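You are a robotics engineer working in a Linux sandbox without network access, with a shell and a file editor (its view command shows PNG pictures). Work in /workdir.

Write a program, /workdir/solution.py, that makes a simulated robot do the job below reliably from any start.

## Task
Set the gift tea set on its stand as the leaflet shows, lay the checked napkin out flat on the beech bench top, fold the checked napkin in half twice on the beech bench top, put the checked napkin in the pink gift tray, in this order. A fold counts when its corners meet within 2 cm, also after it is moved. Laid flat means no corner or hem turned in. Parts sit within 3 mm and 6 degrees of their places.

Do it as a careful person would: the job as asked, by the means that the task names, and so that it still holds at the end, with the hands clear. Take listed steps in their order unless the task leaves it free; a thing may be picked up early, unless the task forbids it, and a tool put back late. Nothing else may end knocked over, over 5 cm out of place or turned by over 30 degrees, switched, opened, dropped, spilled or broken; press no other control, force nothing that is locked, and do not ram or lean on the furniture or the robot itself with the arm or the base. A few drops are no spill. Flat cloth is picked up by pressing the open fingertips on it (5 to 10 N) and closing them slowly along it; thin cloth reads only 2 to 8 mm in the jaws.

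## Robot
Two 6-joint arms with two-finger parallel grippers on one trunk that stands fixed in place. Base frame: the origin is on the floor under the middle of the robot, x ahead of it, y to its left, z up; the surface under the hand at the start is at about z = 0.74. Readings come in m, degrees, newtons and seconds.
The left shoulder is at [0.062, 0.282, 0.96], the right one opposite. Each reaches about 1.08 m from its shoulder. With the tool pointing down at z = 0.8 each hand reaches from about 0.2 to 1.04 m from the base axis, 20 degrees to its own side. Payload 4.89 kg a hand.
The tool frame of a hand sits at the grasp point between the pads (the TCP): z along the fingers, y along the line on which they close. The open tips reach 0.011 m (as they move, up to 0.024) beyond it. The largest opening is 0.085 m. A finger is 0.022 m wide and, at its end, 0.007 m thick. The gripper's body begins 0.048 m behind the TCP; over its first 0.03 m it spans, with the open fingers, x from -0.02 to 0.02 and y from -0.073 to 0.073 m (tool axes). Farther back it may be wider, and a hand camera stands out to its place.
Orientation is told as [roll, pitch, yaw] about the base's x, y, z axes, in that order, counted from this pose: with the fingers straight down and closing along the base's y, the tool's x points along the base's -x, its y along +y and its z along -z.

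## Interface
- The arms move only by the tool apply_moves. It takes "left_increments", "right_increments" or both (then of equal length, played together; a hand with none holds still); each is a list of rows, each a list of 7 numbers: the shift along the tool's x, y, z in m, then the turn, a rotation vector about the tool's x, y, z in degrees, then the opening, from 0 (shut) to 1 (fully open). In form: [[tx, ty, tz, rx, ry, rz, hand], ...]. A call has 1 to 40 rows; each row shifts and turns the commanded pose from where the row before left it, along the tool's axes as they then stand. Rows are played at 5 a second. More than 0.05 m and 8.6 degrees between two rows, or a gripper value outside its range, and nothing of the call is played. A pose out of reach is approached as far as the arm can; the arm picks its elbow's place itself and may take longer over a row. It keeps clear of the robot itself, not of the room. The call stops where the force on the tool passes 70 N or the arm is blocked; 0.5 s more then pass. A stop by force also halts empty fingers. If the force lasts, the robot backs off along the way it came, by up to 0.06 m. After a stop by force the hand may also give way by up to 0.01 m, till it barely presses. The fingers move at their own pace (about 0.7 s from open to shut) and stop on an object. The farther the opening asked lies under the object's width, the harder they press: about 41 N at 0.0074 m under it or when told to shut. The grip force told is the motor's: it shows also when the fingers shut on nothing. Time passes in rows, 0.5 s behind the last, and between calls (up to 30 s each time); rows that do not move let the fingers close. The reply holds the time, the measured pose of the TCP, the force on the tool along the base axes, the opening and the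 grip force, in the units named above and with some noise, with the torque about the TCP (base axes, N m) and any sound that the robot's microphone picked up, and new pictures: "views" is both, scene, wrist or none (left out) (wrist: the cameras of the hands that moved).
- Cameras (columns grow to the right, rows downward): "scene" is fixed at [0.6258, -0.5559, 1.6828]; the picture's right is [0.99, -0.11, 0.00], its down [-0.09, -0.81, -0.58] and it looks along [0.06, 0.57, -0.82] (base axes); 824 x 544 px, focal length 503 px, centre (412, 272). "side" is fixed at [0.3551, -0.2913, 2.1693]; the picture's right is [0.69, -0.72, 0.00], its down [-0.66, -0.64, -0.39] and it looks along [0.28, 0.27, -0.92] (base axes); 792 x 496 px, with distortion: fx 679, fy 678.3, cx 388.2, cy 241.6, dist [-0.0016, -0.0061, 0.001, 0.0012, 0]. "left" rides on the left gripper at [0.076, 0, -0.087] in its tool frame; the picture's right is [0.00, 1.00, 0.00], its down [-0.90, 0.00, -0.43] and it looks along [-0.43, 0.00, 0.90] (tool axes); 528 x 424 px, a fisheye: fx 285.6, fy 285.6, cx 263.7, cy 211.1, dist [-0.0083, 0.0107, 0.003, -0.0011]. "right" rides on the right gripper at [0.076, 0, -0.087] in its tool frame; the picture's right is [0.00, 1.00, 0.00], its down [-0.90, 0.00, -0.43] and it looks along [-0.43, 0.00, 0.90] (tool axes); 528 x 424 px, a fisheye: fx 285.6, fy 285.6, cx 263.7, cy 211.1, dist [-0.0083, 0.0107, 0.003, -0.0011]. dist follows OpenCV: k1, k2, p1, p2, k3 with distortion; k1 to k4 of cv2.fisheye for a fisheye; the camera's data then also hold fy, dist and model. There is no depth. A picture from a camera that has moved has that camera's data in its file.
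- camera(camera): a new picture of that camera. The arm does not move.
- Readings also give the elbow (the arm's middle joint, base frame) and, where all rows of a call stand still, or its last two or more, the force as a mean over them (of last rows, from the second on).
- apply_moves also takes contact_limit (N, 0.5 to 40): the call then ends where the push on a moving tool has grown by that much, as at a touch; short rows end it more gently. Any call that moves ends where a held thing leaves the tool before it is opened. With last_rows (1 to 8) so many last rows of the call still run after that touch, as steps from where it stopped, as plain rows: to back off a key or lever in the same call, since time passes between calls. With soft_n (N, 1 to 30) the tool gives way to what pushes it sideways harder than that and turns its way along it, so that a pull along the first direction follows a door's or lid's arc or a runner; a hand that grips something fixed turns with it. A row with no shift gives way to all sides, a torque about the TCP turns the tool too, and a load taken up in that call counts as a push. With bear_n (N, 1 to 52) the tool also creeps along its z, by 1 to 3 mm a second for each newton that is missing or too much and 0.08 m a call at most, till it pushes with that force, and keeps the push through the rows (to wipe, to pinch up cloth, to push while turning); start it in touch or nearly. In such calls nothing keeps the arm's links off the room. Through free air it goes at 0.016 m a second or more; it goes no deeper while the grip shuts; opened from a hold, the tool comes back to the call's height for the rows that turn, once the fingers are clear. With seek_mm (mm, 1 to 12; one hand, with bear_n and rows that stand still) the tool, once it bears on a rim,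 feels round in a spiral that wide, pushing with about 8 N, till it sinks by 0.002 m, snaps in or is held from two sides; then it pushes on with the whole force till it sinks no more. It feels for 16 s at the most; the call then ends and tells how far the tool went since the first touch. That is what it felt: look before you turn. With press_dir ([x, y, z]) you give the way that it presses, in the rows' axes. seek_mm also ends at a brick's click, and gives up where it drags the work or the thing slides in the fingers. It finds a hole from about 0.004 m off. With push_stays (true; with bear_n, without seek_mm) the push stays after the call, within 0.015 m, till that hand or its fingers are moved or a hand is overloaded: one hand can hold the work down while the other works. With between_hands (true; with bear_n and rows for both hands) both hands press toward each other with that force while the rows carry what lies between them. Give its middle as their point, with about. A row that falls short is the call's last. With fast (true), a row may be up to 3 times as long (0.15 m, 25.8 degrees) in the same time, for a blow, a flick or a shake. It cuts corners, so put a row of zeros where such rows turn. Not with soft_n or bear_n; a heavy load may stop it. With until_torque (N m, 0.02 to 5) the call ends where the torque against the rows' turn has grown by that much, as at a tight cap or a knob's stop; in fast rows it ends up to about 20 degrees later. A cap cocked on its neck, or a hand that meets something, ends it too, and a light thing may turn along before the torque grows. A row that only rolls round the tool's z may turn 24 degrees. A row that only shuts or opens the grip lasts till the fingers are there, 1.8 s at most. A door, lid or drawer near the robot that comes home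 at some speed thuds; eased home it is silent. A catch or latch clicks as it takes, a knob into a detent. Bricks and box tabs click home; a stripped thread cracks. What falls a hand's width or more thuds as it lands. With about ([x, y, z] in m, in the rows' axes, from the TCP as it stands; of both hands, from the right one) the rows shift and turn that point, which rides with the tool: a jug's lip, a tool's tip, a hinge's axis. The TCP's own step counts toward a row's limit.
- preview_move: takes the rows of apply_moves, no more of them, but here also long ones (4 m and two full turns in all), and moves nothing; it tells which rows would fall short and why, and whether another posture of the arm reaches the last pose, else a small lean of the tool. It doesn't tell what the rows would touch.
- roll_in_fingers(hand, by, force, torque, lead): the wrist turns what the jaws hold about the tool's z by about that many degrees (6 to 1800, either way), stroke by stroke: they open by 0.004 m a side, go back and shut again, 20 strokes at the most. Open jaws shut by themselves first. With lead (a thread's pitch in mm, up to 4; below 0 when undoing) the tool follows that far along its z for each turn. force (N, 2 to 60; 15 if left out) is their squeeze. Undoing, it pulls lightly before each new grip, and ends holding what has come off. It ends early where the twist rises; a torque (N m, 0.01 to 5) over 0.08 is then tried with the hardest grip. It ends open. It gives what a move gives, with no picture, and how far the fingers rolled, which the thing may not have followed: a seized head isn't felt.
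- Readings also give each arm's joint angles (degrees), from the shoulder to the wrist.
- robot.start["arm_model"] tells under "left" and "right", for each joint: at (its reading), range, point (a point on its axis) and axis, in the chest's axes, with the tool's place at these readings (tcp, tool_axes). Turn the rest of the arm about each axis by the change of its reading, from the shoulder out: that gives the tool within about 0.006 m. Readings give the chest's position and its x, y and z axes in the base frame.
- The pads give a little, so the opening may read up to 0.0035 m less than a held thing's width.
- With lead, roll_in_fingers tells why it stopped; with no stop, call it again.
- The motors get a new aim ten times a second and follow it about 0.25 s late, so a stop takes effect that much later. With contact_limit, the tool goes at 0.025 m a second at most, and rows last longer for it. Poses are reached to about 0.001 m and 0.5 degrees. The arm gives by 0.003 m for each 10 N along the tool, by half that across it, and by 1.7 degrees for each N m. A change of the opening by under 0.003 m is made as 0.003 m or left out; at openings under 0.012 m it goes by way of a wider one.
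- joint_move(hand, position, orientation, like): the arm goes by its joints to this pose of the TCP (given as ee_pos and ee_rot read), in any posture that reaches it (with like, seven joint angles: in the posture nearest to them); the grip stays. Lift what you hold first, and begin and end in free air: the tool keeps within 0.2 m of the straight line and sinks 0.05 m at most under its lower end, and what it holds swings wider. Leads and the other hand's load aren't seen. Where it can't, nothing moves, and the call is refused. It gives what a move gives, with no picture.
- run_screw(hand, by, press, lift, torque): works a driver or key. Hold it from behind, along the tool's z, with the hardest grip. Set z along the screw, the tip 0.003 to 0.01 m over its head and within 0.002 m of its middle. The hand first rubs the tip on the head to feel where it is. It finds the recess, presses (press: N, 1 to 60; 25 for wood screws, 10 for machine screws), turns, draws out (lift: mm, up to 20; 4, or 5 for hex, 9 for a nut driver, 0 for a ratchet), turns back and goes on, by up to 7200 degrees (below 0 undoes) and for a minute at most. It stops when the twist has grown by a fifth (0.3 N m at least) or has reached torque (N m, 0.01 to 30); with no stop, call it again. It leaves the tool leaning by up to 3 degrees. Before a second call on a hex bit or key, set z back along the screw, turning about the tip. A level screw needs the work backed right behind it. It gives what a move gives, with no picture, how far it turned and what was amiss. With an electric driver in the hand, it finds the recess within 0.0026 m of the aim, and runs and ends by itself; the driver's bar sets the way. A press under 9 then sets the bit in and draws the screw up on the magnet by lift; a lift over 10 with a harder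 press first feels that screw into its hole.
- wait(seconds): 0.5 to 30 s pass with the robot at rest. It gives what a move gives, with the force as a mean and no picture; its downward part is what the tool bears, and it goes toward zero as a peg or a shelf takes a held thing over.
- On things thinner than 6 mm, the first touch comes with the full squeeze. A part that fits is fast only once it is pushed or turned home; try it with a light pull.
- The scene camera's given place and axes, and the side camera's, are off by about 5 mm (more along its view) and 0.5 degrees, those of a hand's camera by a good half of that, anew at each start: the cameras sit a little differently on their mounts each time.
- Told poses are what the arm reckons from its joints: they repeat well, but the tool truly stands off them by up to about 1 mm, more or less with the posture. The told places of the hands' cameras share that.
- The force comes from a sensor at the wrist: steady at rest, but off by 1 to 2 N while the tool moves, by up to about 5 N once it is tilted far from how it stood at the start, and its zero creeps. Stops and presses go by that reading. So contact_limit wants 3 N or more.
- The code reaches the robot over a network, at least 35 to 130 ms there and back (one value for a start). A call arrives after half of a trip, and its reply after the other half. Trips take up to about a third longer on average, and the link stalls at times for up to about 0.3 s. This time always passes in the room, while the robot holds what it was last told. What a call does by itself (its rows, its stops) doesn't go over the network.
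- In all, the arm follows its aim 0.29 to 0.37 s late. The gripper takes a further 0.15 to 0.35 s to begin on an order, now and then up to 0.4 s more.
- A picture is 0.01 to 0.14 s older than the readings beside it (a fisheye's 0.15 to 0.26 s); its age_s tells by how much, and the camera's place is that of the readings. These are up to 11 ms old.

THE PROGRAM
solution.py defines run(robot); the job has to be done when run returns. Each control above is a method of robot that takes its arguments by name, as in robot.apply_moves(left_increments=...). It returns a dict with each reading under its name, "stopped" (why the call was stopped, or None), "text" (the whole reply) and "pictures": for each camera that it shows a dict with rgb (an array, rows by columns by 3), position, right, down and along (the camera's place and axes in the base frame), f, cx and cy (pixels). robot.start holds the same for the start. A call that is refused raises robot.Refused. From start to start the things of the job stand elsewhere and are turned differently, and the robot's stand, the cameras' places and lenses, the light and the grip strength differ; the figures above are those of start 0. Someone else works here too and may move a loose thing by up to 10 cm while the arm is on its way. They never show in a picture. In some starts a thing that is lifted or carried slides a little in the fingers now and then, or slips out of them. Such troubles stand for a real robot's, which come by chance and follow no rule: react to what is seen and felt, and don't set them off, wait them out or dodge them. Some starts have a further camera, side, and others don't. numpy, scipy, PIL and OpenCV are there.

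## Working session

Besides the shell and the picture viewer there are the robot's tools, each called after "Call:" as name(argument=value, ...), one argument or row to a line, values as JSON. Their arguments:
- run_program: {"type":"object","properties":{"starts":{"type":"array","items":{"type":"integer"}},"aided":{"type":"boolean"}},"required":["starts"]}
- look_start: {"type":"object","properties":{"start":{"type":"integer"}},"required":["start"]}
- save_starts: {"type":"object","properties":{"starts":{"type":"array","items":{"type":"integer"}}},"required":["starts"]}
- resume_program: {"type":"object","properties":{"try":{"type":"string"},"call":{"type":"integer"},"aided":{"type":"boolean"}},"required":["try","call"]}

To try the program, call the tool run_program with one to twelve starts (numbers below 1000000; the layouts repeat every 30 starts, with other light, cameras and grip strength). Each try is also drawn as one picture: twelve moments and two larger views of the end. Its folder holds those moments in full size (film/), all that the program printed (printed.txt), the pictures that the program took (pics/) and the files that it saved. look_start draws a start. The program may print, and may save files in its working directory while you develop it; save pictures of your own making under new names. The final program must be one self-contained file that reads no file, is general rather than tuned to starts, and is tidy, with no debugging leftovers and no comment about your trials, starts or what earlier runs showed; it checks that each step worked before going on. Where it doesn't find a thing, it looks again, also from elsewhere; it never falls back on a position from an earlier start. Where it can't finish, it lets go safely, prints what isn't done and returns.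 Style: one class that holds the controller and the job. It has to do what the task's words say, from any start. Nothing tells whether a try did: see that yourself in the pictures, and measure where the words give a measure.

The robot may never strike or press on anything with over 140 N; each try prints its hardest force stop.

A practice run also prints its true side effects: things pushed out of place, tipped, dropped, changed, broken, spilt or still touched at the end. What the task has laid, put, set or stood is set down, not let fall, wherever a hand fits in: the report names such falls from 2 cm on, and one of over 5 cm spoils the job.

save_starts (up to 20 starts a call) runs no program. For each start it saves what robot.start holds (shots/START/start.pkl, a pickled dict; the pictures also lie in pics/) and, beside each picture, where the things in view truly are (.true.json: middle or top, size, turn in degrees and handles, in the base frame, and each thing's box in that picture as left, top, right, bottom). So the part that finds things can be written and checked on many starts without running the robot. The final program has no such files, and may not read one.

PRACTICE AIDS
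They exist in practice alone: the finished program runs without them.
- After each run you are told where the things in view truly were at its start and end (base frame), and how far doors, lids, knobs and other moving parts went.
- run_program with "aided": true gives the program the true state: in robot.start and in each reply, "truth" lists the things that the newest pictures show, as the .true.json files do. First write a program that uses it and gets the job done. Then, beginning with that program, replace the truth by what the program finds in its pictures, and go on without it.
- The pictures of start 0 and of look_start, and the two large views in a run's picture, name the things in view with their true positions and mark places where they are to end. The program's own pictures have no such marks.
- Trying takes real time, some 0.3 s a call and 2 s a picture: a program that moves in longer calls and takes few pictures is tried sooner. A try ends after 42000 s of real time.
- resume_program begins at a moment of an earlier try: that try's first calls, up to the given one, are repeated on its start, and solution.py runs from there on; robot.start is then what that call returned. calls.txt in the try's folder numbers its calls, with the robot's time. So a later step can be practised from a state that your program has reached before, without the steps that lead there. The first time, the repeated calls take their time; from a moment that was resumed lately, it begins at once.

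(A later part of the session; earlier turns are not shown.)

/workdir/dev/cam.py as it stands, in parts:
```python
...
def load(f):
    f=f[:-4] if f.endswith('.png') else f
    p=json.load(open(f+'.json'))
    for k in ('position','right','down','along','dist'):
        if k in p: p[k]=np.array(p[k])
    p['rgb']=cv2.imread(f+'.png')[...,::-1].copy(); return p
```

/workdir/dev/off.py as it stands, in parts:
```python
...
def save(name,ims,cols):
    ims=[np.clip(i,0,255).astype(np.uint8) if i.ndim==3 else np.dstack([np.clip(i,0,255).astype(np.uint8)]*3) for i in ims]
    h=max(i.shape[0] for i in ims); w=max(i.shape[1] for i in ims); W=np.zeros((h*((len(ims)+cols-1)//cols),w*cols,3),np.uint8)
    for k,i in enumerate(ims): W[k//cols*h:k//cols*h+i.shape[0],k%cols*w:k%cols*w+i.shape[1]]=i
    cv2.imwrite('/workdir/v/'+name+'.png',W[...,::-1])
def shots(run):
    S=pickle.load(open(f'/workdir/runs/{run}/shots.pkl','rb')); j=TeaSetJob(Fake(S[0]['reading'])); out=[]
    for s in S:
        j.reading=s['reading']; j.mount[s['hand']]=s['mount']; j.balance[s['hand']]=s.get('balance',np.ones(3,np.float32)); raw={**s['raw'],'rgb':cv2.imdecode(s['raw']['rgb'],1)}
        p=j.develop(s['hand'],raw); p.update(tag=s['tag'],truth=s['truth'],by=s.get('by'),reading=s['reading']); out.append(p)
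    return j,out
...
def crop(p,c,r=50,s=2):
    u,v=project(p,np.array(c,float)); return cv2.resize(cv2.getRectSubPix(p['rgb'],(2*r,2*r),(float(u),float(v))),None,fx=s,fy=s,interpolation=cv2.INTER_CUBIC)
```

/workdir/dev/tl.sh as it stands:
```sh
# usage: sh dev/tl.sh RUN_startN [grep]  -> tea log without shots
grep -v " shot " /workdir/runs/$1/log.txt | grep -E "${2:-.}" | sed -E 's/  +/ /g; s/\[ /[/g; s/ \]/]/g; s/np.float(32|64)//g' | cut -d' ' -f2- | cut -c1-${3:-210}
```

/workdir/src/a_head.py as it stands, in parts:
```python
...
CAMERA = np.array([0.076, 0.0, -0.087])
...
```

```bash
cd /workdir && sh dev/tl.sh 041_start0 | grep -v stock | head -24; echo; sh dev/tl.sh 041_start4 "examine|off|plan|glimpse|feel|gripped|TROUBLE" 170 | grep -v stock | head -90
```

```text
#13 stand True (0.8077571669477235, 593, 0.4914653000663834, 0.24512311211546106, -0.015618384144017172)
#19 examine pot [0.13, 0.13, 0.15] at [807.9 175.9 754.7] tilt 94.0 yaw 8.7 ERR [-0.1 0.9 -2.3] true tilt 93 yaw 9
#19 off 0 [109.4976 204.5711 6.5755] 119.6217507963587 93.95371320674028
#19 plan pot 9.4 width 0.067 direct True tilts 34 60 rest 0 grip [0.0038 0.0131 0.04] [-0.9901 0. -0.14] end [0.5901 0.2961 0.7525]
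#21 glimpse False 0.13 [0.8944 -0.9657 0.5678] [0. 0. 0.] at [808.6 175.4 755.7] tilt 94.0 yaw 8.7 ERR [0.6 0.4 -1.3] true tilt 93 yaw 9
#23 feel False -0.5 [0.2 0.2 -1.7]
#24 gripped 0.0681 20.8 [0.6 0.2 -1.2]
#25 glimpse True 0.1 [0.3484 -0.955 -0.8304] [-1.8712 1.9915 0.3819] at [809.6 174.8 755.8] tilt 92.4 yaw 9.4 ERR [0.6 -1.2 -1.2] true tilt 93 yaw 10
#28 glimpse True 0.18 [-1.3682 0.7735 -1.6764] [-1.9504 1.0291 0.0871] at [593.3 292.1 793.3] tilt 1.0 yaw -88.8 ERR [1.3 0.1 -0.7] true tilt 1 yaw -89
#28 stand (0.9621212121212122, 132, 0.22903054103505444, -0.002584928748056219, 0.015141865541010158) (([0.5658, 0.2946, 0.74]), 273.3659663017844) [{'name': 'tea set stand', 'centre': [0.565, 0.295, 0.747], 's
#31 feel True -2.6 [-1.1 0.3 0.4]
#40 examine pot [0.14, 0.13, 0.2] at [590.1 292.4 770.3] tilt 0.8 yaw -86.5 ERR [1.1 1.4 -3.7] true tilt 0 yaw -86
#40 off 0 [0.7164 -0.0593 -5.6109] 0.8309722120419702 0.7794499409413663
#40 plan pot 0.6 width 0.036 direct True tilts 0 0 rest 0 grip [0. 0. 0.044] [0. 1. 0.] end [0.5898 0.2975 0.7525]
#42 glimpse False 0.1 [0.0504 -0.0133 0.0273] [0. 0. 0.] at [590. 292.8 770.4] tilt 0.0 yaw -86.5 ERR [1. 1.8 -3.6] true tilt 0 yaw -86
#44 feel False -0.2 [-0.7 0.2 -0.6]
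#45 gripped 0.0348 18.6 [-1. 0.5 -0.3]
#46 glimpse True 0.05 [1.5424 0.9332 -2.1164] [0.273 0.4225 1.389] at [590.7 294.4 772.4] tilt 0.5 yaw -87.9 ERR [0.7 2.4 -1.6] true tilt 0 yaw -87
#49 glimpse True 0.05 [1.1816 1.1438 -1.5697] [-0.2175 0.567 1.236] at [589.7 295.1 795.6] tilt 0.6 yaw -87.7 ERR [0.7 2.1 -1.4] true tilt 0 yaw -87
#49 stand (0.9669421487603306, 121, 0.2598614271861546, 0.009426423520273904, -0.261492489587796) (([0.566 , 0.2971, 0.74]), 273.3031873120954) [{'name': 'tea set stand', 'centre': [0.565, 0.295, 0.747], 'size'
#52 feel True -2.6 [-0.9 0.7 -0.4]
#61 examine pot [0.18, 0.14, 0.17] at [590.4 293.3 769.9] tilt 0.6 yaw -86.9 ERR [1.4 1.3 -4.1] true tilt 0 yaw -87
#61 off 0 [-0.2126 -0.2779 -6.0746] 0.5712178893700682 0.5632014595720449
#61 plan pot 0.6 width 0.036 direct True tilts 0 0 rest 0 grip [0. 0. 0.044] [0. 1. 0.] end [0.5903 0.2973 0.7525]

#19 examine pot [0.15, 0.08, 0.19] at [678.2 383.9 777.9] tilt 0.5 yaw 57.5 ERR [-0.8 -0.1 0.9] true tilt 0 yaw 57
#19 off 0 [23.2277 -254.1758 0.3161] 60.50517603257098 0.5070075617362054
#19 plan pot 0.6 width 0.036 direct True tilts 0 0 rest 0 grip [0. 0. 0.044] [0. 1. 0.] end [0.4625 0.2409 0.7525]
#21 glimpse False 0.05 [-0.5763 -0.5331 -0.3068] [0. 0. 0.] at [679.1 384.3 776.6] tilt 0.0 yaw 57.5 ERR [0.1 0.3 -0.4] true tilt 0 yaw 57
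#23 feel False 0.0 [0.3 0.1 1.]
#24 gripped 0.0351 18.6 [0.1 0.1 1.3]
#25 glimpse True 0.02 [-0.3129 0.557 0.8191] [0.0926 -0.5598 0.2977] at [678.8 384.8 775.8] tilt 0.6 yaw 57.2 ERR [-0.2 0.8 -1.2] true tilt 0 yaw 57
#28 glimpse True 0.05 [-1.3693 -0.3772 0.5084] [-0.0473 0.07 0.2041] at [461.2 246.1 793.5] tilt 0.5 yaw 117.8 ERR [0.2 2.1 -0.5] true tilt 0 yaw 118
#31 feel True -2.9 [1. 0.4 0.9]
#40 examine pot [0.29, 0.13, 0.24] at [460.3 245.3 775.] tilt 0.1 yaw 118.8 ERR [-0.7 0.3 1.] true tilt 0 yaw 118
#40 off 0 [0.5502 0.5276 0.2233] 0.7637001771006139 0.10184141705619154
#46 examine lid [0.06, 0.03, 0.12] at [774.7 316.6 750.1] tilt 120.5 yaw 146.8 ERR [-1.3 0.6 2.1] true tilt 121 yaw 115
#46 off 1 [-74.8683 -301.5058 -34.7301] 120.46322693332257 120.46322693332257
#46 plan lid 13.7 width 0.023 direct False tilts 30 35 rest 55 grip [-0.0192 0.0051 0.0093] [0.2588 0.9659 0.] end [0.49 0.46 0.7455]
#48 glimpse False 0.03 [-1.0318 -0.2905 -0.5603] [0. 0. 0.] at [775.9 316.3 748.4] tilt 120.5 yaw 146.8 ERR [-0.1 0.3 0.4] true tilt 121 yaw 115
#50 feel False -0.5 [-0.7 0.5 0.7]
#51 gripped 0.022 17.3 [-0.5 0.5 0.8]
#52 glimpse True 0.01 [0.1609 -0.6427 0.1822] [1.6821 3.5517 -1.4829] at [775.5 315.7 748.2] tilt 124.0 yaw 152.1 ERR [-0.5 -0.3 0.2] true tilt 121 yaw 114
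#55 glimpse True 0.02 [-4.3622 -2.1444 4.2264] [-1.1817 -0.7624 -2.5669] at [473.8 465.7 770.5] tilt 54.3 yaw -167.6 ERR [-5.2 2.7 -1.5] true tilt 56 yaw -134
#58 feel True -1.5 [0.3 -0.5 0.9]
#67 examine lid [0.16, 0.07, 0.12] at [483.8 459.6 754.4] tilt 54.2 yaw -149.0 ERR [-1.2 0.6 2.4] true tilt 54 yaw -136
#67 off 1 [175.1463 -129.3352 -44.3271] 54.22009535344369 54.22009535344369
#67 plan lid 7.8 width 0.023 direct False tilts 24 30 rest 0 grip [-0.0086 0.005 0.0265] [-0.5 -0.866 0.] end [0.49 0.46 0.7401]
#69 glimpse False 0.02 [0.3898 -0.6599 0.2109] [0. 0. 0.] at [483.4 459.1 752.6] tilt 54.2 yaw -149.0 ERR [-1.6 0.1 0.6] true tilt 54 yaw -136
#71 feel False 0.1 [1.9 1. -0.4]
#72 gripped 0.022 17.1 [2. 1. -0.2]
#73 glimpse True 0.03 [0.4382 -0.1331 -0.4125] [1.2714 1.0369 2.363] at [482.8 459.1 752.9] tilt 53.2 yaw -152.2 ERR [-2.2 0.1 0.9] true tilt 54 yaw -136
#76 glimpse True 0.01 [-2.2437 0.5025 2.0845] [1.129 0.4598 0.0665] at [490.1 460.3 768.] tilt 1.3 yaw -149.7 ERR [0.1 0.3 -1.] true tilt 2 yaw -137
#79 feel True -1.5 [0.1 0.7 1.1]
#88 examine lid [0.09, 0.02, 0.12] at [489. 460.5 755.1] tilt 0.9 yaw -148.8 ERR [-1. 0.5 2.1] true tilt 0 yaw -137
#88 off 1 [180.6211 -126.3032 -49.5274] 0.9198481109611406 0.9198481109611406
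#88 plan lid 4.4 width 0.023 direct True tilts 0 0 rest 0 grip [0. 0. 0.0311] [-0. -1. 0.] end [0.4623 0.2417 0.7897]
#90 glimpse False 0.01 [-1.0576 -0.4301 -0.5556] [0. 0. 0.] at [489.9 460.7 753.7] tilt 0.0 yaw -148.8 ERR [-0.1 0.7 0.7] true tilt 0 yaw -137
#92 feel False -0.4 [0.4 0.6 -0.5]
#93 gripped 0.022 17.7 [0.7 0.7 1.]
#94 glimpse True 0.01 [0.214 0.6066 0.3364] [-0.1734 -0.1649 0.0447] at [489.4 461.1 753.4] tilt 0.2 yaw -148.8 ERR [-0.6 0.1 0.4] true tilt 1 yaw -135
#97 glimpse True 0.03 [-0.4815 -2.0501 2.2402] [2.4843 -2.1625 0.3737] at [461.2 240.8 819.] tilt 3.1 yaw 117.7 ERR [-1.8 -1.2 -2.] true tilt 1 yaw 131
#100 feel False -4.1 [-0.3 0.1 1.5]
#108 examine lid [0.11, 0.11, 0.17] at [461.2 241.4 802.] tilt 0.7 yaw 124.8 ERR [-1.8 0.4 2.] true tilt 0 yaw 132
#108 off 1 [0.6306 0.253 -0.7601] 0.7242504708663291 0.7242504708663291
#114 examine cup [0.09, 0.09, 0.17] at [619.6 270. 767.1] tilt 0.6 yaw -12.5 ERR [-0.4 0. 3.1] true tilt 0 yaw -12
#114 off 2 [25.0786 -95.1953 0.7325] 130.59017312724103 0.6353457721486773
#114 plan cup 0.6 width 0.022 direct True tilts 0 0 rest 0 grip [0. 0. 0.0369] [0. 1. 0.] end [0.5458 0.2033 0.7525]
#116 glimpse False 0.04 [-0.2916 -0.1695 -0.1471] [0. 0. 0.] at [619.9 269.7 764.9] tilt 0.0 yaw -12.5 ERR [-0.1 -0.3 0.9] true tilt 0 yaw -12
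#118 feel False -0.1 [0.2 0.7 0.4]
#119 gripped 0.0203 17.7 [0.3 0.7 0.7]
#120 glimpse True 0.11 [-1.1122 0.01 2.1296] [-0.213 2.3351 -0.1328] at [621.1 269.4 762.7] tilt 2.3 yaw -12.4 ERR [1.1 -0.6 -1.3] true tilt 0 yaw -12
#123 glimpse True 0.07 [-2.9353 -0.2389 0.2631] [-1.5022 0.4648 -0.6151] at [544. 207.8 781.3] tilt 1.5 yaw 118.6 ERR [-1. 2.8 0.3] true tilt 0 yaw 118
#126 feel True -2.1 [1. 1. 1.2]
#135 examine cup [0.29, 0.09, 0.13] at [545. 205.3 763.9] tilt 1.0 yaw 120.4 ERR [-2. 1.3 2.9] true tilt 0 yaw 118
#135 off 2 [-0.2137 0.5376 0.8027] 2.519474104151536 0.9645478185014438
#141 examine cup [0.15, 0.05, 0.22] at [765.1 240.4 752.3] tilt 106.1 yaw 101.4 ERR [-0.9 0.4 0.3] true tilt 106 yaw 98
#141 off 3 [-115.9531 -199.4629 3.7627] 114.61391044673736 106.10622759346049
#141 plan cup 14.4 width 0.022 direct False tilts 26 45 rest 35 grip [-0.0108 0.0187 0.0248] [0.866 0.5 -0.] end [0.49 0.46 0.7476]
#143 glimpse False 0.04 [-1.5535 0.3381 -0.6765] [0. 0. 0.] at [766.7 240.8 752.3] tilt 106.1 yaw 101.4 ERR [0.7 0.8 0.3] true tilt 106 yaw 98
#145 feel False 0.6 [1. 0.2 1.]
#146 gripped 0.0191 18.1 [1. 0.5 1.2]
#147 glimpse True 0.01 [-0.2101 -0.3971 1.323] [-9.7121 -0.7181 -2.2563] at [766.4 240.6 751.3] tilt 105.3 yaw 98.4 ERR [0.4 0.6 -0.7] true tilt 106 yaw 100
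#150 glimpse True 0.02 [-1.6455 -0.2664 2.1765] [-8.3613 -1.5468 -2.1316] at [494. 469.6 773.9] tilt 33.6 yaw 131.5 ERR [0. 2.6 -0.1] true tilt 35 yaw 129
#153 feel True -0.0 [2. 1.9 0.3]
#162 examine cup [0.17, 0.06, 0.21] at [486.2 462.4 753.9] tilt 1.0 yaw 106.2 ERR [-0.8 1.4 2.9] true tilt 0 yaw 103
#162 off 3 [206.1502 -68.0639 -12.1863] 11.89009795517905 1.013073815589806
#162 plan cup 0.6 width 0.022 direct True tilts 0 0 rest 0 grip [0. 0. 0.0369] [-0. -1. 0.] end [0.5238 0.2468 0.7525]
#164 glimpse False 0.08 [-0.198 -1.3434 -0.0762] [0. 0. 0.] at [485.2 461.8 751.9] tilt 0.0 yaw 106.2 ERR [-1.8 0.8 0.9] true tilt 0 yaw 103
#166 feel False 0.5 [0.6 0.3 0.2]
#167 gripped 0.0203 18.2 [0.7 0.8 0.5]
#168 glimpse True 0.05 [-0.3416 -1.684 1.5253] [-0.4153 1.5681 2.9452] at [483.7 461. 750.4] tilt 1.6 yaw 103.3 ERR [-2.3 -0. -0.6] true tilt 0 yaw 103
#171 glimpse True 0.06 [-0.0137 -1.4746 1.1254] [-0.062 1.8609 2.5826] at [521.7 248.1 780.8] tilt 1.8 yaw 115.5 ERR [-1.3 0.1 -0.2] true tilt 0 yaw 115
#174 feel True -2.9 [0.1 0.3 1.]
#183 examine cup [0.12, 0.08, 0.21] at [522.6 247.4 763.6] tilt 0.4 yaw 118.8 ERR [-1.4 0.4 2.6] true tilt 0 yaw 117
#183 off 3 [-0.164 -0.1072 0.6868] 1.2246893451057732 0.4140633378446708
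#189 examine cup [0.06, 0.08, 0.12] at [591.2 487.4 752.9] tilt 105.6 yaw -175.2 ERR [-1.8 0.4 0.9] true tilt 106 yaw -177
#189 off 4 [124.2023 -168.0762 3.5732] 109.46122128387239 105.55879242009979
#189 plan cup 13.2 width 0.022 direct False tilts 46 60 rest 0 grip [-0.0105 0.0182 0.0285] [-0.866 -0.5 0.] end [0.49 0.48 0.7401]
#191 glimpse False 0.14 [0.7957 -1.1047 0.4434] [0. 0. 0.] at [590. 487.8 751.5] tilt 105.6 yaw -175.2 ERR [-3. 0.8 -0.5] true tilt 106 yaw -177
#193 feel False -0.1 [2.9 2.4 -0.7]
#194 gripped 0.0191 18.2 [2.9 2.7 -0.5]
#195 glimpse True 0.18 [-0.3937 -0.752 -0.0649] [-2.4544 -2.2899 -2.7364] at [589.2 487.4 751.9] tilt 107.5 yaw -170.5 ERR [-1.8 0.4 -0.1] true tilt 106 yaw -174
#198 glimpse True 0.07 [-0.7242 -1.4096 -0.8589] [1.0802 -0.6201 -1.2361] at [486.4 479.6 769.9] tilt 1.1 yaw 151.3 ERR [-2.6 -1.4 0.9] true tilt 2 yaw 151
#201 feel True 0.6 [0.3 2. 0.3]
#210 examine cup [0.14, 0.09, 0.2] at [488.7 483. 754.1] tilt 0.5 yaw 152.3 ERR [-1.3 1. 3.1] true tilt 0 yaw 152
#210 off 4 [176.5272 -80.3521 -12.2989] 34.700005469137736 0.48478095569353835
#210 plan cup 0.7 width 0.022 direct True tilts 0 0 rest 0 grip [0. 0. 0.0369] [-0.2588 -0.9659 0.] end [0.501 0.2885 0.7525]
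#212 glimpse False 0.04 [-0.1838 -0.3499 -0.0912] [0. 0. 0.] at [488.7 482.6 751.8] tilt 0.0 yaw 152.3 ERR [-1.3 0.6 0.8] true tilt 0 yaw 152
#214 feel False 0.2 [0.7 0.8 1.1]
#215 gripped 0.02 16.8 [0.6 1.1 1.2]
#216 glimpse True 0.06 [-1.0456 -0.7212 1.2141] [-0.731 0.8595 0.6825] at [489. 481.3 750.6] tilt 1.1 yaw 151.7 ERR [-1. -0.7 -0.4] true tilt 0 yaw 152
#219 glimpse True 0.05 [-0.6351 -1.2049 0.783] [-1.2092 1.3791 -0.0241] at [498.8 289.2 780.6] tilt 2.1 yaw 117.8 ERR [-2.2 0.2 -0.4] true tilt 1 yaw 117
#222 feel True -2.4 [0.5 1. 0.9]
#231 examine cup [0.16, 0.11, 0.21] at [499.2 290.3 764.] tilt 0.9 yaw 121.4 ERR [-1.8 1.3 3.] true tilt 0 yaw 120
```

```bash
cd /workdir && cat > /tmp/lag.py <<'EOF'
exec(open('dev/off.py').read())
np.set_printoptions(precision=1,suppress=True,linewidth=200,legacy='1.25')
S=pickle.load(open('runs/041_start4/shots.pkl','rb')); j,P=shots('041_start4')
print(S[0]['raw'].keys())
for s,p in zip(S,P):
    t,A=p['tool']; d=(p['told'][0]-t)@A-CAMERA
    if s['call']<128: print(s['call'],s['by'][1],1000*d,round(s['raw'].get('age_s',0),2),Rotation.from_matrix(A.T@p['told'][1]).as_rotvec(degrees=True),end=' | ' if s['call']%2 else '\n')
ims=[crop(p,p['tool'][0]+0.02*p['tool'][1][:,2],70,2) for s,p in zip(S,P) if s['call'] in (25,28,52,55,73,76,94,97,120,123,147,150)]
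save('sc',ims,6)
EOF
python3 /tmp/lag.py; grep -n "age_s" -r start0/pics/000_left.json | head -2
```

```text
dict_keys(['position', 'right', 'down', 'along', 'f', 'cx', 'cy', 'fy', 'dist', 'model', 'age_s', 'rgb'])
2 survey [1.3 0.9 1.5] 0.25 [-20.1 -19.9  88.4]
3 survey [ 1.4  0.  -0.1] 0.17 [-20.1 -19.9  88.5] | 5 survey [1.7 0.6 1.4] 0.25 [-20.1 -20.   88.5] | 6 survey [ 1.4 -0.1 -0.4] 0.17 [-20.1 -19.9  88.4]
9 look_round [ 2.1 -0.4  1.3] 0.23 [-20.  -20.   88.4] | 11 look_round [1.9 0.6 1.1] 0.25 [-20.  -20.   88.5] | 13 look_round [0.5 1.3 1.2] 0.25 [-20.  -20.   88.4] | 15 look_round [0.4 1.3 1.2] 0.25 [-20.1 -20.   88.4] | 17 look_round [1.5 1.5 1.1] 0.23 [-20.1 -20.   88.4] | 19 look_round [ 2.  -0.2  0.9] 0.25 [-20.  -20.   88.4] | 21 carry [0.2 1.4 1.5] 0.26 [-20.1 -19.9  88.4] | 25 set_part [0.2 1.3 1.6] 0.26 [-20.1 -20.   88.4] | 28 set_part [-1.1  0.3  1.3] 0.25 [-20.1 -20.1  88.4]
36 look_round [-0.7  0.8  1.5] 0.23 [-20.  -20.1  88.4]
38 look_round [1.3 1.2 1.2] 0.25 [-20.1 -19.9  88.4]
40 look_round [ 2.  -0.1  1.2] 0.23 [-20.  -19.9  88.5]
42 look_round [ 1.9 -0.5  1.3] 0.23 [-20.  -19.9  88.4]
44 look_round [2.1 0.2 1. ] 0.23 [-20.1 -19.9  88.4]
46 look_round [0.4 1.6 1.2] 0.25 [-20.  -20.1  88.4]
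48 carry [0.9 0.6 1.8] 0.25 [-20.  -19.9  88.4]
52 set_part [1.1 0.7 2. ] 0.23 [-20.  -19.9  88.4]
55 set_part [-0.3 -0.5  1.9] 0.24 [-19.9 -20.   88.3] | 63 look_round [-0.8  0.4  1.4] 0.25 [-20.  -20.1  88.4] | 65 look_round [1.4 1.3 1.3] 0.23 [-20.1 -20.   88.5] | 67 look_round [ 1.7 -0.5  0.8] 0.24 [-19.9 -19.9  88.4] | 69 carry [2.3 0.4 0.9] 0.23 [-20.  -19.9  88.4] | 73 set_part [2.1 0.5 0.8] 0.24 [-20.  -19.9  88.4] | 76 set_part [0.7 1.  1.7] 0.23 [-20.  -19.9  88.4]
84 look_round [0.6 1.3 1.4] 0.24 [-20.1 -20.   88.4]
86 look_round [1.4 1.3 1.4] 0.24 [-20.1 -20.   88.4]
88 look_round [ 1.8 -0.6  1.3] 0.25 [-19.9 -20.   88.4]
90 carry [0.8 1.4 1.5] 0.24 [-20.1 -20.   88.4]
94 set_part [0.9 1.2 1.7] 0.23 [-20.1 -20.   88.5]
97 set_part [ 1.6 -0.7  1.4] 0.24 [-20.  -19.9  88.5] | 104 look_round [ 1.6 -0.6  1.1] 0.23 [-19.9 -19.9  88.5]
106 look_round [1.9 0.3 1.2] 0.24 [-19.9 -19.9  88.5]
108 look_round [0.4 1.4 1.6] 0.25 [-20.1 -20.   88.4]
110 look_round [0.6 1.7 1.1] 0.25 [-20.1 -20.   88.4]
112 look_round [1.1 1.1 1.5] 0.24 [-20.1 -20.   88.4]
114 look_round [ 1.7 -0.4  0.9] 0.23 [-20.  -20.   88.4]
116 carry [1.9 0.5 1.2] 0.24 [-20.1 -19.9  88.4]
120 set_part [1.7 0.6 1.5] 0.25 [-20.  -20.   88.4]
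123 set_part [-0.8  0.6  1.4] 0.26 [-20.  -20.1  88.4] | 1:{"position": [0.463, 0.2938, 1.0782], "right": [-0.0015, 1.0, 0.0012], "down": [0.902, 0.0009, 0.4317], "along": [0.4317, 0.0017, -0.902], "f": 285.6, "cx": 263.7, "cy": 211.1, "fy": 285.6, "dist": [-0.0083, 0.0107, 0.003, -0.0011], "model": "fisheye", "age_s": 0.197}
```

View /workdir/v/sc.png

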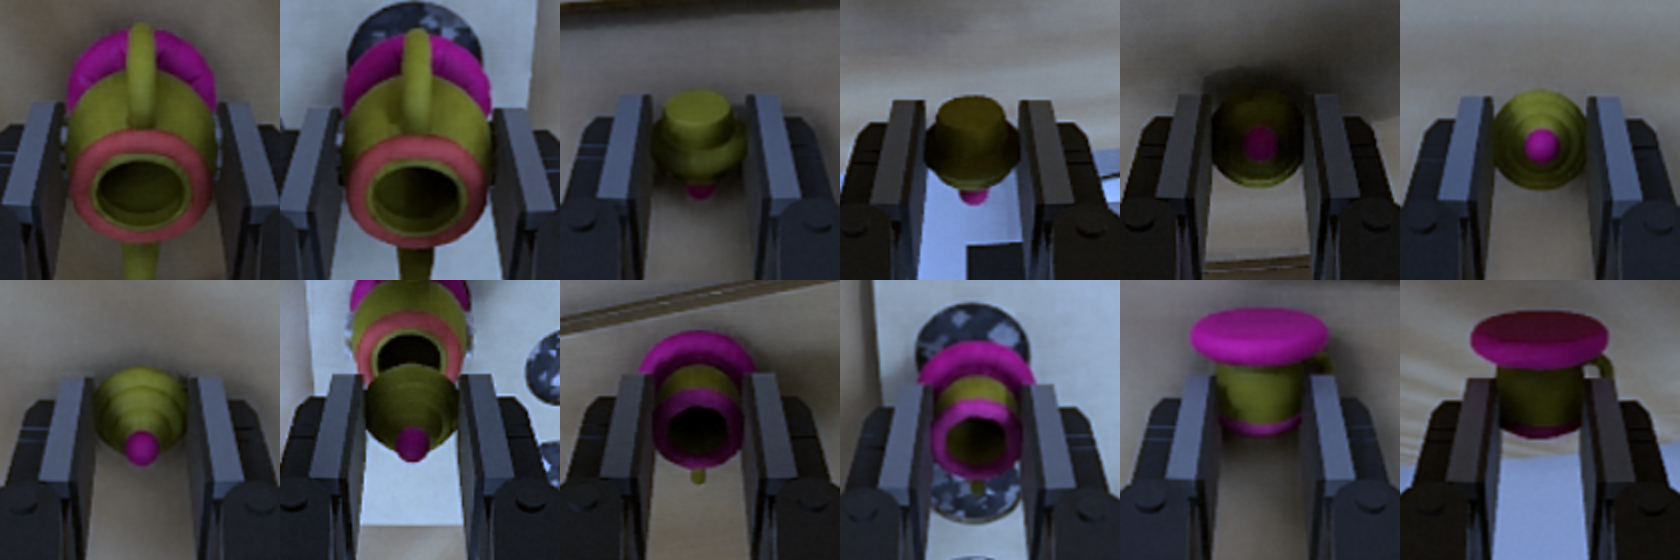

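```bash
cd /workdir && wc -l src/*.py && cat src/a_head.py
```

```text
  224 src/a_head.py
  178 src/a_model.py
  241 src/b_motion.py
  146 src/c_scene.py
  301 src/d_tea.py
   56 src/e_tray.py
  505 src/f_cloth.py
 1651 total
"""Sets the gift tea set on its stand, then lays out, folds and trays the checked napkin."""
import contextlib
import functools
import itertools

import cv2
import numpy as np
from scipy.ndimage import gaussian_filter1d, map_coordinates
from scipy.optimize import least_squares, minimize
from scipy.spatial.transform import Rotation

UP = np.array([0.0, 0.0, 1.0])
SIDE = {"left": 1, "right": -1}
OTHER = {"left": "right", "right": "left"}

# The robot: lengths in m, openings as fractions of the widest one.
JAWS = 0.085
TIP = 0.024
CAMERA = np.array([0.076, 0.0, -0.087])
JOINT_LOW = np.array([-165, -42, 16, -60, 22, -170])
JOINT_HIGH = np.array([165, 105, 154, 265, 158, 170])
LINK_RADII = np.array([0.06, 0.06, 0.05, 0.05, 0.05, 0.045, 0.035, 0.035, 0.02])
PAD_EDGES = np.array([[[12.4, 42.6, -21.3], [12.4, 42.6, 1.7]], [[8.9, 43.1, 10.7], [8.9, 47.6, 10.7]],
                      [[-4.6, 42.6, 10.7], [6.4, 42.6, 10.7]]]) / 1000

# The things of the job: half length, half width and height.
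BENCH = 0.74
STAND = (0.1, 0.058, 0.014)
BOARD = (0.115, 0.07, 0.013)
TRAY = (0.11, 0.11, 0.022)
NAPKIN = 0.297
GATHER = 0.036
RIDGE = 0.07
SEATS = np.array([[0.0, 0.0245], [-0.072, -0.0315], [-0.024, -0.0315], [0.024, -0.0315], [0.072, -0.0315]])
SEAT_RADII = np.array([0.0194, 0.0157, 0.0157, 0.0157, 0.0157])


def unit(v):
    v = np.asarray(v, float)
    return v / (np.linalg.norm(v) + 1e-12)


def level(v, z=0.0):
    """The point over or under v at the height z."""
    return np.array([v[0], v[1], z], float)


def heading(degrees):
    return np.array([np.cos(np.radians(degrees)), np.sin(np.radians(degrees)), 0.0])


def bearing_of(v):
    return np.degrees(np.arctan2(v[1], v[0]))


def angle(a, b):
    return np.degrees(np.arccos(np.clip(unit(a) @ unit(b), -1, 1)))


def turn(axis, degrees):
    return Rotation.from_rotvec(unit(axis) * np.radians(degrees)).as_matrix()


def swing(a, b):
    """The shortest turn that takes the direction a to b, as a rotation vector."""
    return unit(np.cross(a, b)) * np.radians(angle(a, b))


def tool(camera_side, toward=UP, lean=0.0):
    """Axes of a tool that points down, its body then leaned toward a level direction."""
    x = unit(level(camera_side))
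    axes = np.column_stack([x, np.cross(-UP, x), -UP])
    return turn(np.cross(UP, toward), lean) @ axes if lean else axes


def project(picture, points):
    """Pixels at which a hand camera shows the points."""
    q = (points - picture["position"]) @ picture["axes"]
    r = np.hypot(q[..., 0], q[..., 1]) + 1e-12
    t = np.arctan2(r, q[..., 2])
    k, t2 = picture["dist"], t * t
    scale = t * (1 + t2 * (k[0] + t2 * (k[1] + t2 * (k[2] + t2 * k[3])))) / r
    return q[..., :2] * scale[..., None] * picture["focal"] + picture["centre"]


def tones(image, blur=0.7):
    """Blueness, greenness and brightness of an image in which the beech is grey."""
    red, green, blue = np.log(cv2.GaussianBlur(image, (0, 0), blur) + 4).transpose(2, 0, 1)
    return blue - red, green - red - 0.45 * (blue - red), green


def grown(mask, cells):
    """The mask grown, or below zero shrunk, by so many cells."""
    size = 2 * int(round(abs(cells))) + 1
    disc = cv2.getStructuringElement(cv2.MORPH_ELLIPSE, (size, size))
    return (cv2.dilate if cells > 0 else cv2.erode)(mask.astype(np.uint8), disc) > 0


def blobs(mask, least):
    """The connected parts of a mask that have at least so many cells, largest first."""
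    _, labels, stats, _ = cv2.connectedComponentsWithStats(mask.astype(np.uint8))
    areas = stats[1:, cv2.CC_STAT_AREA]
    return [labels == i + 1 for i in np.argsort(-areas) if areas[i] >= least]


def rectangle(points):
    """Middle, yaw and side lengths of the least rectangle round these points of the bench."""
    middle, sides, yaw = cv2.minAreaRect((points[:, :2] * 1000).astype(np.float32))
    return level(middle) / 1000 + BENCH * UP, yaw, np.array(sides) / 1000


def box_gap(points, place, size):
    """Distance of the points from a box that stands on the bench at place (middle, yaw); below zero inside."""
    local = (points - place[0]) @ turn(UP, place[1])
    out = np.abs(local - [0, 0, size[2] - 1]) - [size[0], size[1], 1]
    return np.linalg.norm(np.maximum(out, 0), axis=-1) + np.minimum(out.max(-1), 0)


def arm(hand, p, axes):
    """Joint angles and link segments of the arm that holds its tool there; None out of reach."""
    side, z = SIDE[hand], axes[:, 2]
    base, wrist = np.array([0.06, 0.42 * side, 0.96]), p - 0.242 * z
    w = wrist - base
    radius = np.hypot(w[0], w[1])
    if radius < 0.15:
        return None
    pan = np.arctan2(w[1], w[0]) + side * np.arcsin(0.134 / radius)
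    out = np.array([np.cos(pan), np.sin(pan), 0.0])
    inward = side * np.array([out[1], -out[0], 0.0])
    bend = unit(np.cross(inward, z)) * side
    u, v = w @ out - 0.1 * bend @ out, w[2] - 0.1 * bend[2]
    cosine = (u * u + v * v - 0.425 ** 2 - 0.392 ** 2) / (2 * 0.425 * 0.392)
    if abs(cosine) > 0.99:
        return None
    elbow = np.arccos(cosine)
    shoulder = np.arctan2(u, v) - np.arctan2(0.392 * np.sin(elbow), 0.425 + 0.392 * cosine)
    joints = np.degrees([-side * pan, shoulder, elbow, shoulder + elbow + np.arctan2(bend[2], bend @ out),
                         np.arccos(z @ inward), side * np.arctan2(-axes[:, 1] @ bend, -axes[:, 0] @ bend)])
    joints[3] = (joints[3] + 76) % 360 - 76
    knee, cuff = base + 0.425 * (np.sin(shoulder) * out + np.cos(shoulder) * UP), base + u * out + v * UP
    links = [(base + 0.138 * inward, knee + 0.138 * inward), (knee + 0.16 * inward, knee), (knee, cuff),
             (cuff, cuff + 0.134 * inward), (wrist - 0.1 * bend, wrist), (wrist, p - 0.1 * z),
             (p + axes @ CAMERA, p + axes @ [-0.04, 0, -0.1]),
             (p + axes @ [0, -0.04, -0.05], p + axes @ [0, 0.04, -0.05]), (p - 0.05 * z, p)]
    return joints, np.array(links)


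def link_points(links):
    steps = np.linspace(0, 1, 7)[None, :, None]
    return (links[:, :1] + (links[:, 1:] - links[:, :1]) * steps).reshape(-1, 3), np.repeat(LINK_RADII, 7)


def arm_gap(links, others):
    (a, ra), (b, rb) = link_points(links), link_points(others)
    return (np.linalg.norm(a[:, None] - b, axis=-1) - ra[:, None] - rb).min()


def reach(hand, p, axes):
    """Like arm, but None also where a joint is near its end."""
    found = arm(hand, p, axes)
    return found if found and (found[0] > JOINT_LOW).all() and (found[0] < JOINT_HIGH).all() else None


def tip_reach(opening):
    return np.interp(opening, [0, 0.15, 0.3, 0.45, 0.6, 0.8, 1], [23.9, 24.4, 23.7, 22.8, 20.7, 16.7, 10.9]) / 1000


def gripper_sections(opening):
    """Cross-sections of one finger and its links: inner y, outer y, half width in x, z (tool axes)."""
    a, z = opening * JAWS / 2, tip_reach(opening)
    return np.array([[a, a + 0.008, 0.011, z], [a, a + 0.009, 0.011, z - 0.02], [a, a + 0.014, 0.011, z - 0.037],
                     [a, a + 0.031, 0.0135, z - 0.045], [a * 0.7, a + 0.033, 0.0195, z - 0.056],
                     [0, 0.06 + 0.013 * opening, 0.02, -0.062], [0, 0.05, 0.038, -0.08], [0, 0.045, 0.045, -0.2]])


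def gripper_points(opening, spacing=0.006):
    """Points on the gripper and on its camera, in tool axes."""
    sections, points = gripper_sections(opening), []
    for a, b in zip(sections, sections[1:]):
        for t in np.linspace(0, 1, min(5, 2 + int((a[3] - b[3]) / spacing)))[:-1]:
            inner, outer, half, z = a + t * (b - a)
            points += [(x * half, s * y, z) for x in (-1, 0, 1) for y in np.linspace(inner, outer, 3) for s in (-1, 1)]
    box = CAMERA + np.array(list(itertools.product((-0.015, 0.02), (-0.022, 0, 0.022), (-0.03, 0.01))))
    return np.vstack([points, box])


def gripper_gap(balls, p, axes, opening):
    """Least distance of the balls (x, y, z, radius) from the gripper, for each of its poses."""
    q = (balls[:, :3] - p[:, None]) @ axes
    *sizes, heights = gripper_sections(opening)[::-1].T
    inner, outer, half = (np.interp(q[..., 2], heights, size) for size in sizes)
    x, y = np.abs(q[..., 0]), np.abs(q[..., 1])
    out = np.stack([x - half, np.maximum(inner - y, y - outer), q[..., 2] - heights[-1]], -1)
    gap = np.linalg.norm(np.maximum(out, 0), axis=-1) + np.minimum(out.max(-1), 0)
    return (np.minimum(gap, np.linalg.norm(q - CAMERA, axis=-1) - 0.035) - balls[:, 3]).min(-1, initial=1.0)


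def joined(frame, pose):
    """A pose (or many) that is given within a frame, in the frame's surroundings."""
    return frame[0] + pose[0] @ frame[1].T, frame[1] @ pose[1]


def within(frame, pose):
    return (pose[0] - frame[0]) @ frame[1], frame[1].T @ pose[1]


def between(hand, start, goal, fractions):
    """Poses on the way from start to goal; the tool rolls the way its last joint can go."""
    (p, axes), (p1, axes1) = start, goal
    tilt, roll = turns(hand, start, goal)
    return [(p + f * (p1 - p), Rotation.from_rotvec(tilt * f).as_matrix() @ axes @ turn(UP, roll * f))
            for f in fractions]


def turns(hand, start, goal):
    tilt = swing(start[1][:, 2], goal[1][:, 2])
    rest = (Rotation.from_rotvec(tilt).as_matrix() @ start[1]).T @ goal[1]
    roll = np.degrees(np.arctan2(rest[1, 0], rest[0, 0]))
    a, b = arm(hand, *start), arm(hand, *goal)
    if a and b:
        roll += 360 * np.round((SIDE[hand] * (a[0][5] - b[0][5]) - roll) / 360)
    return tilt, roll
```

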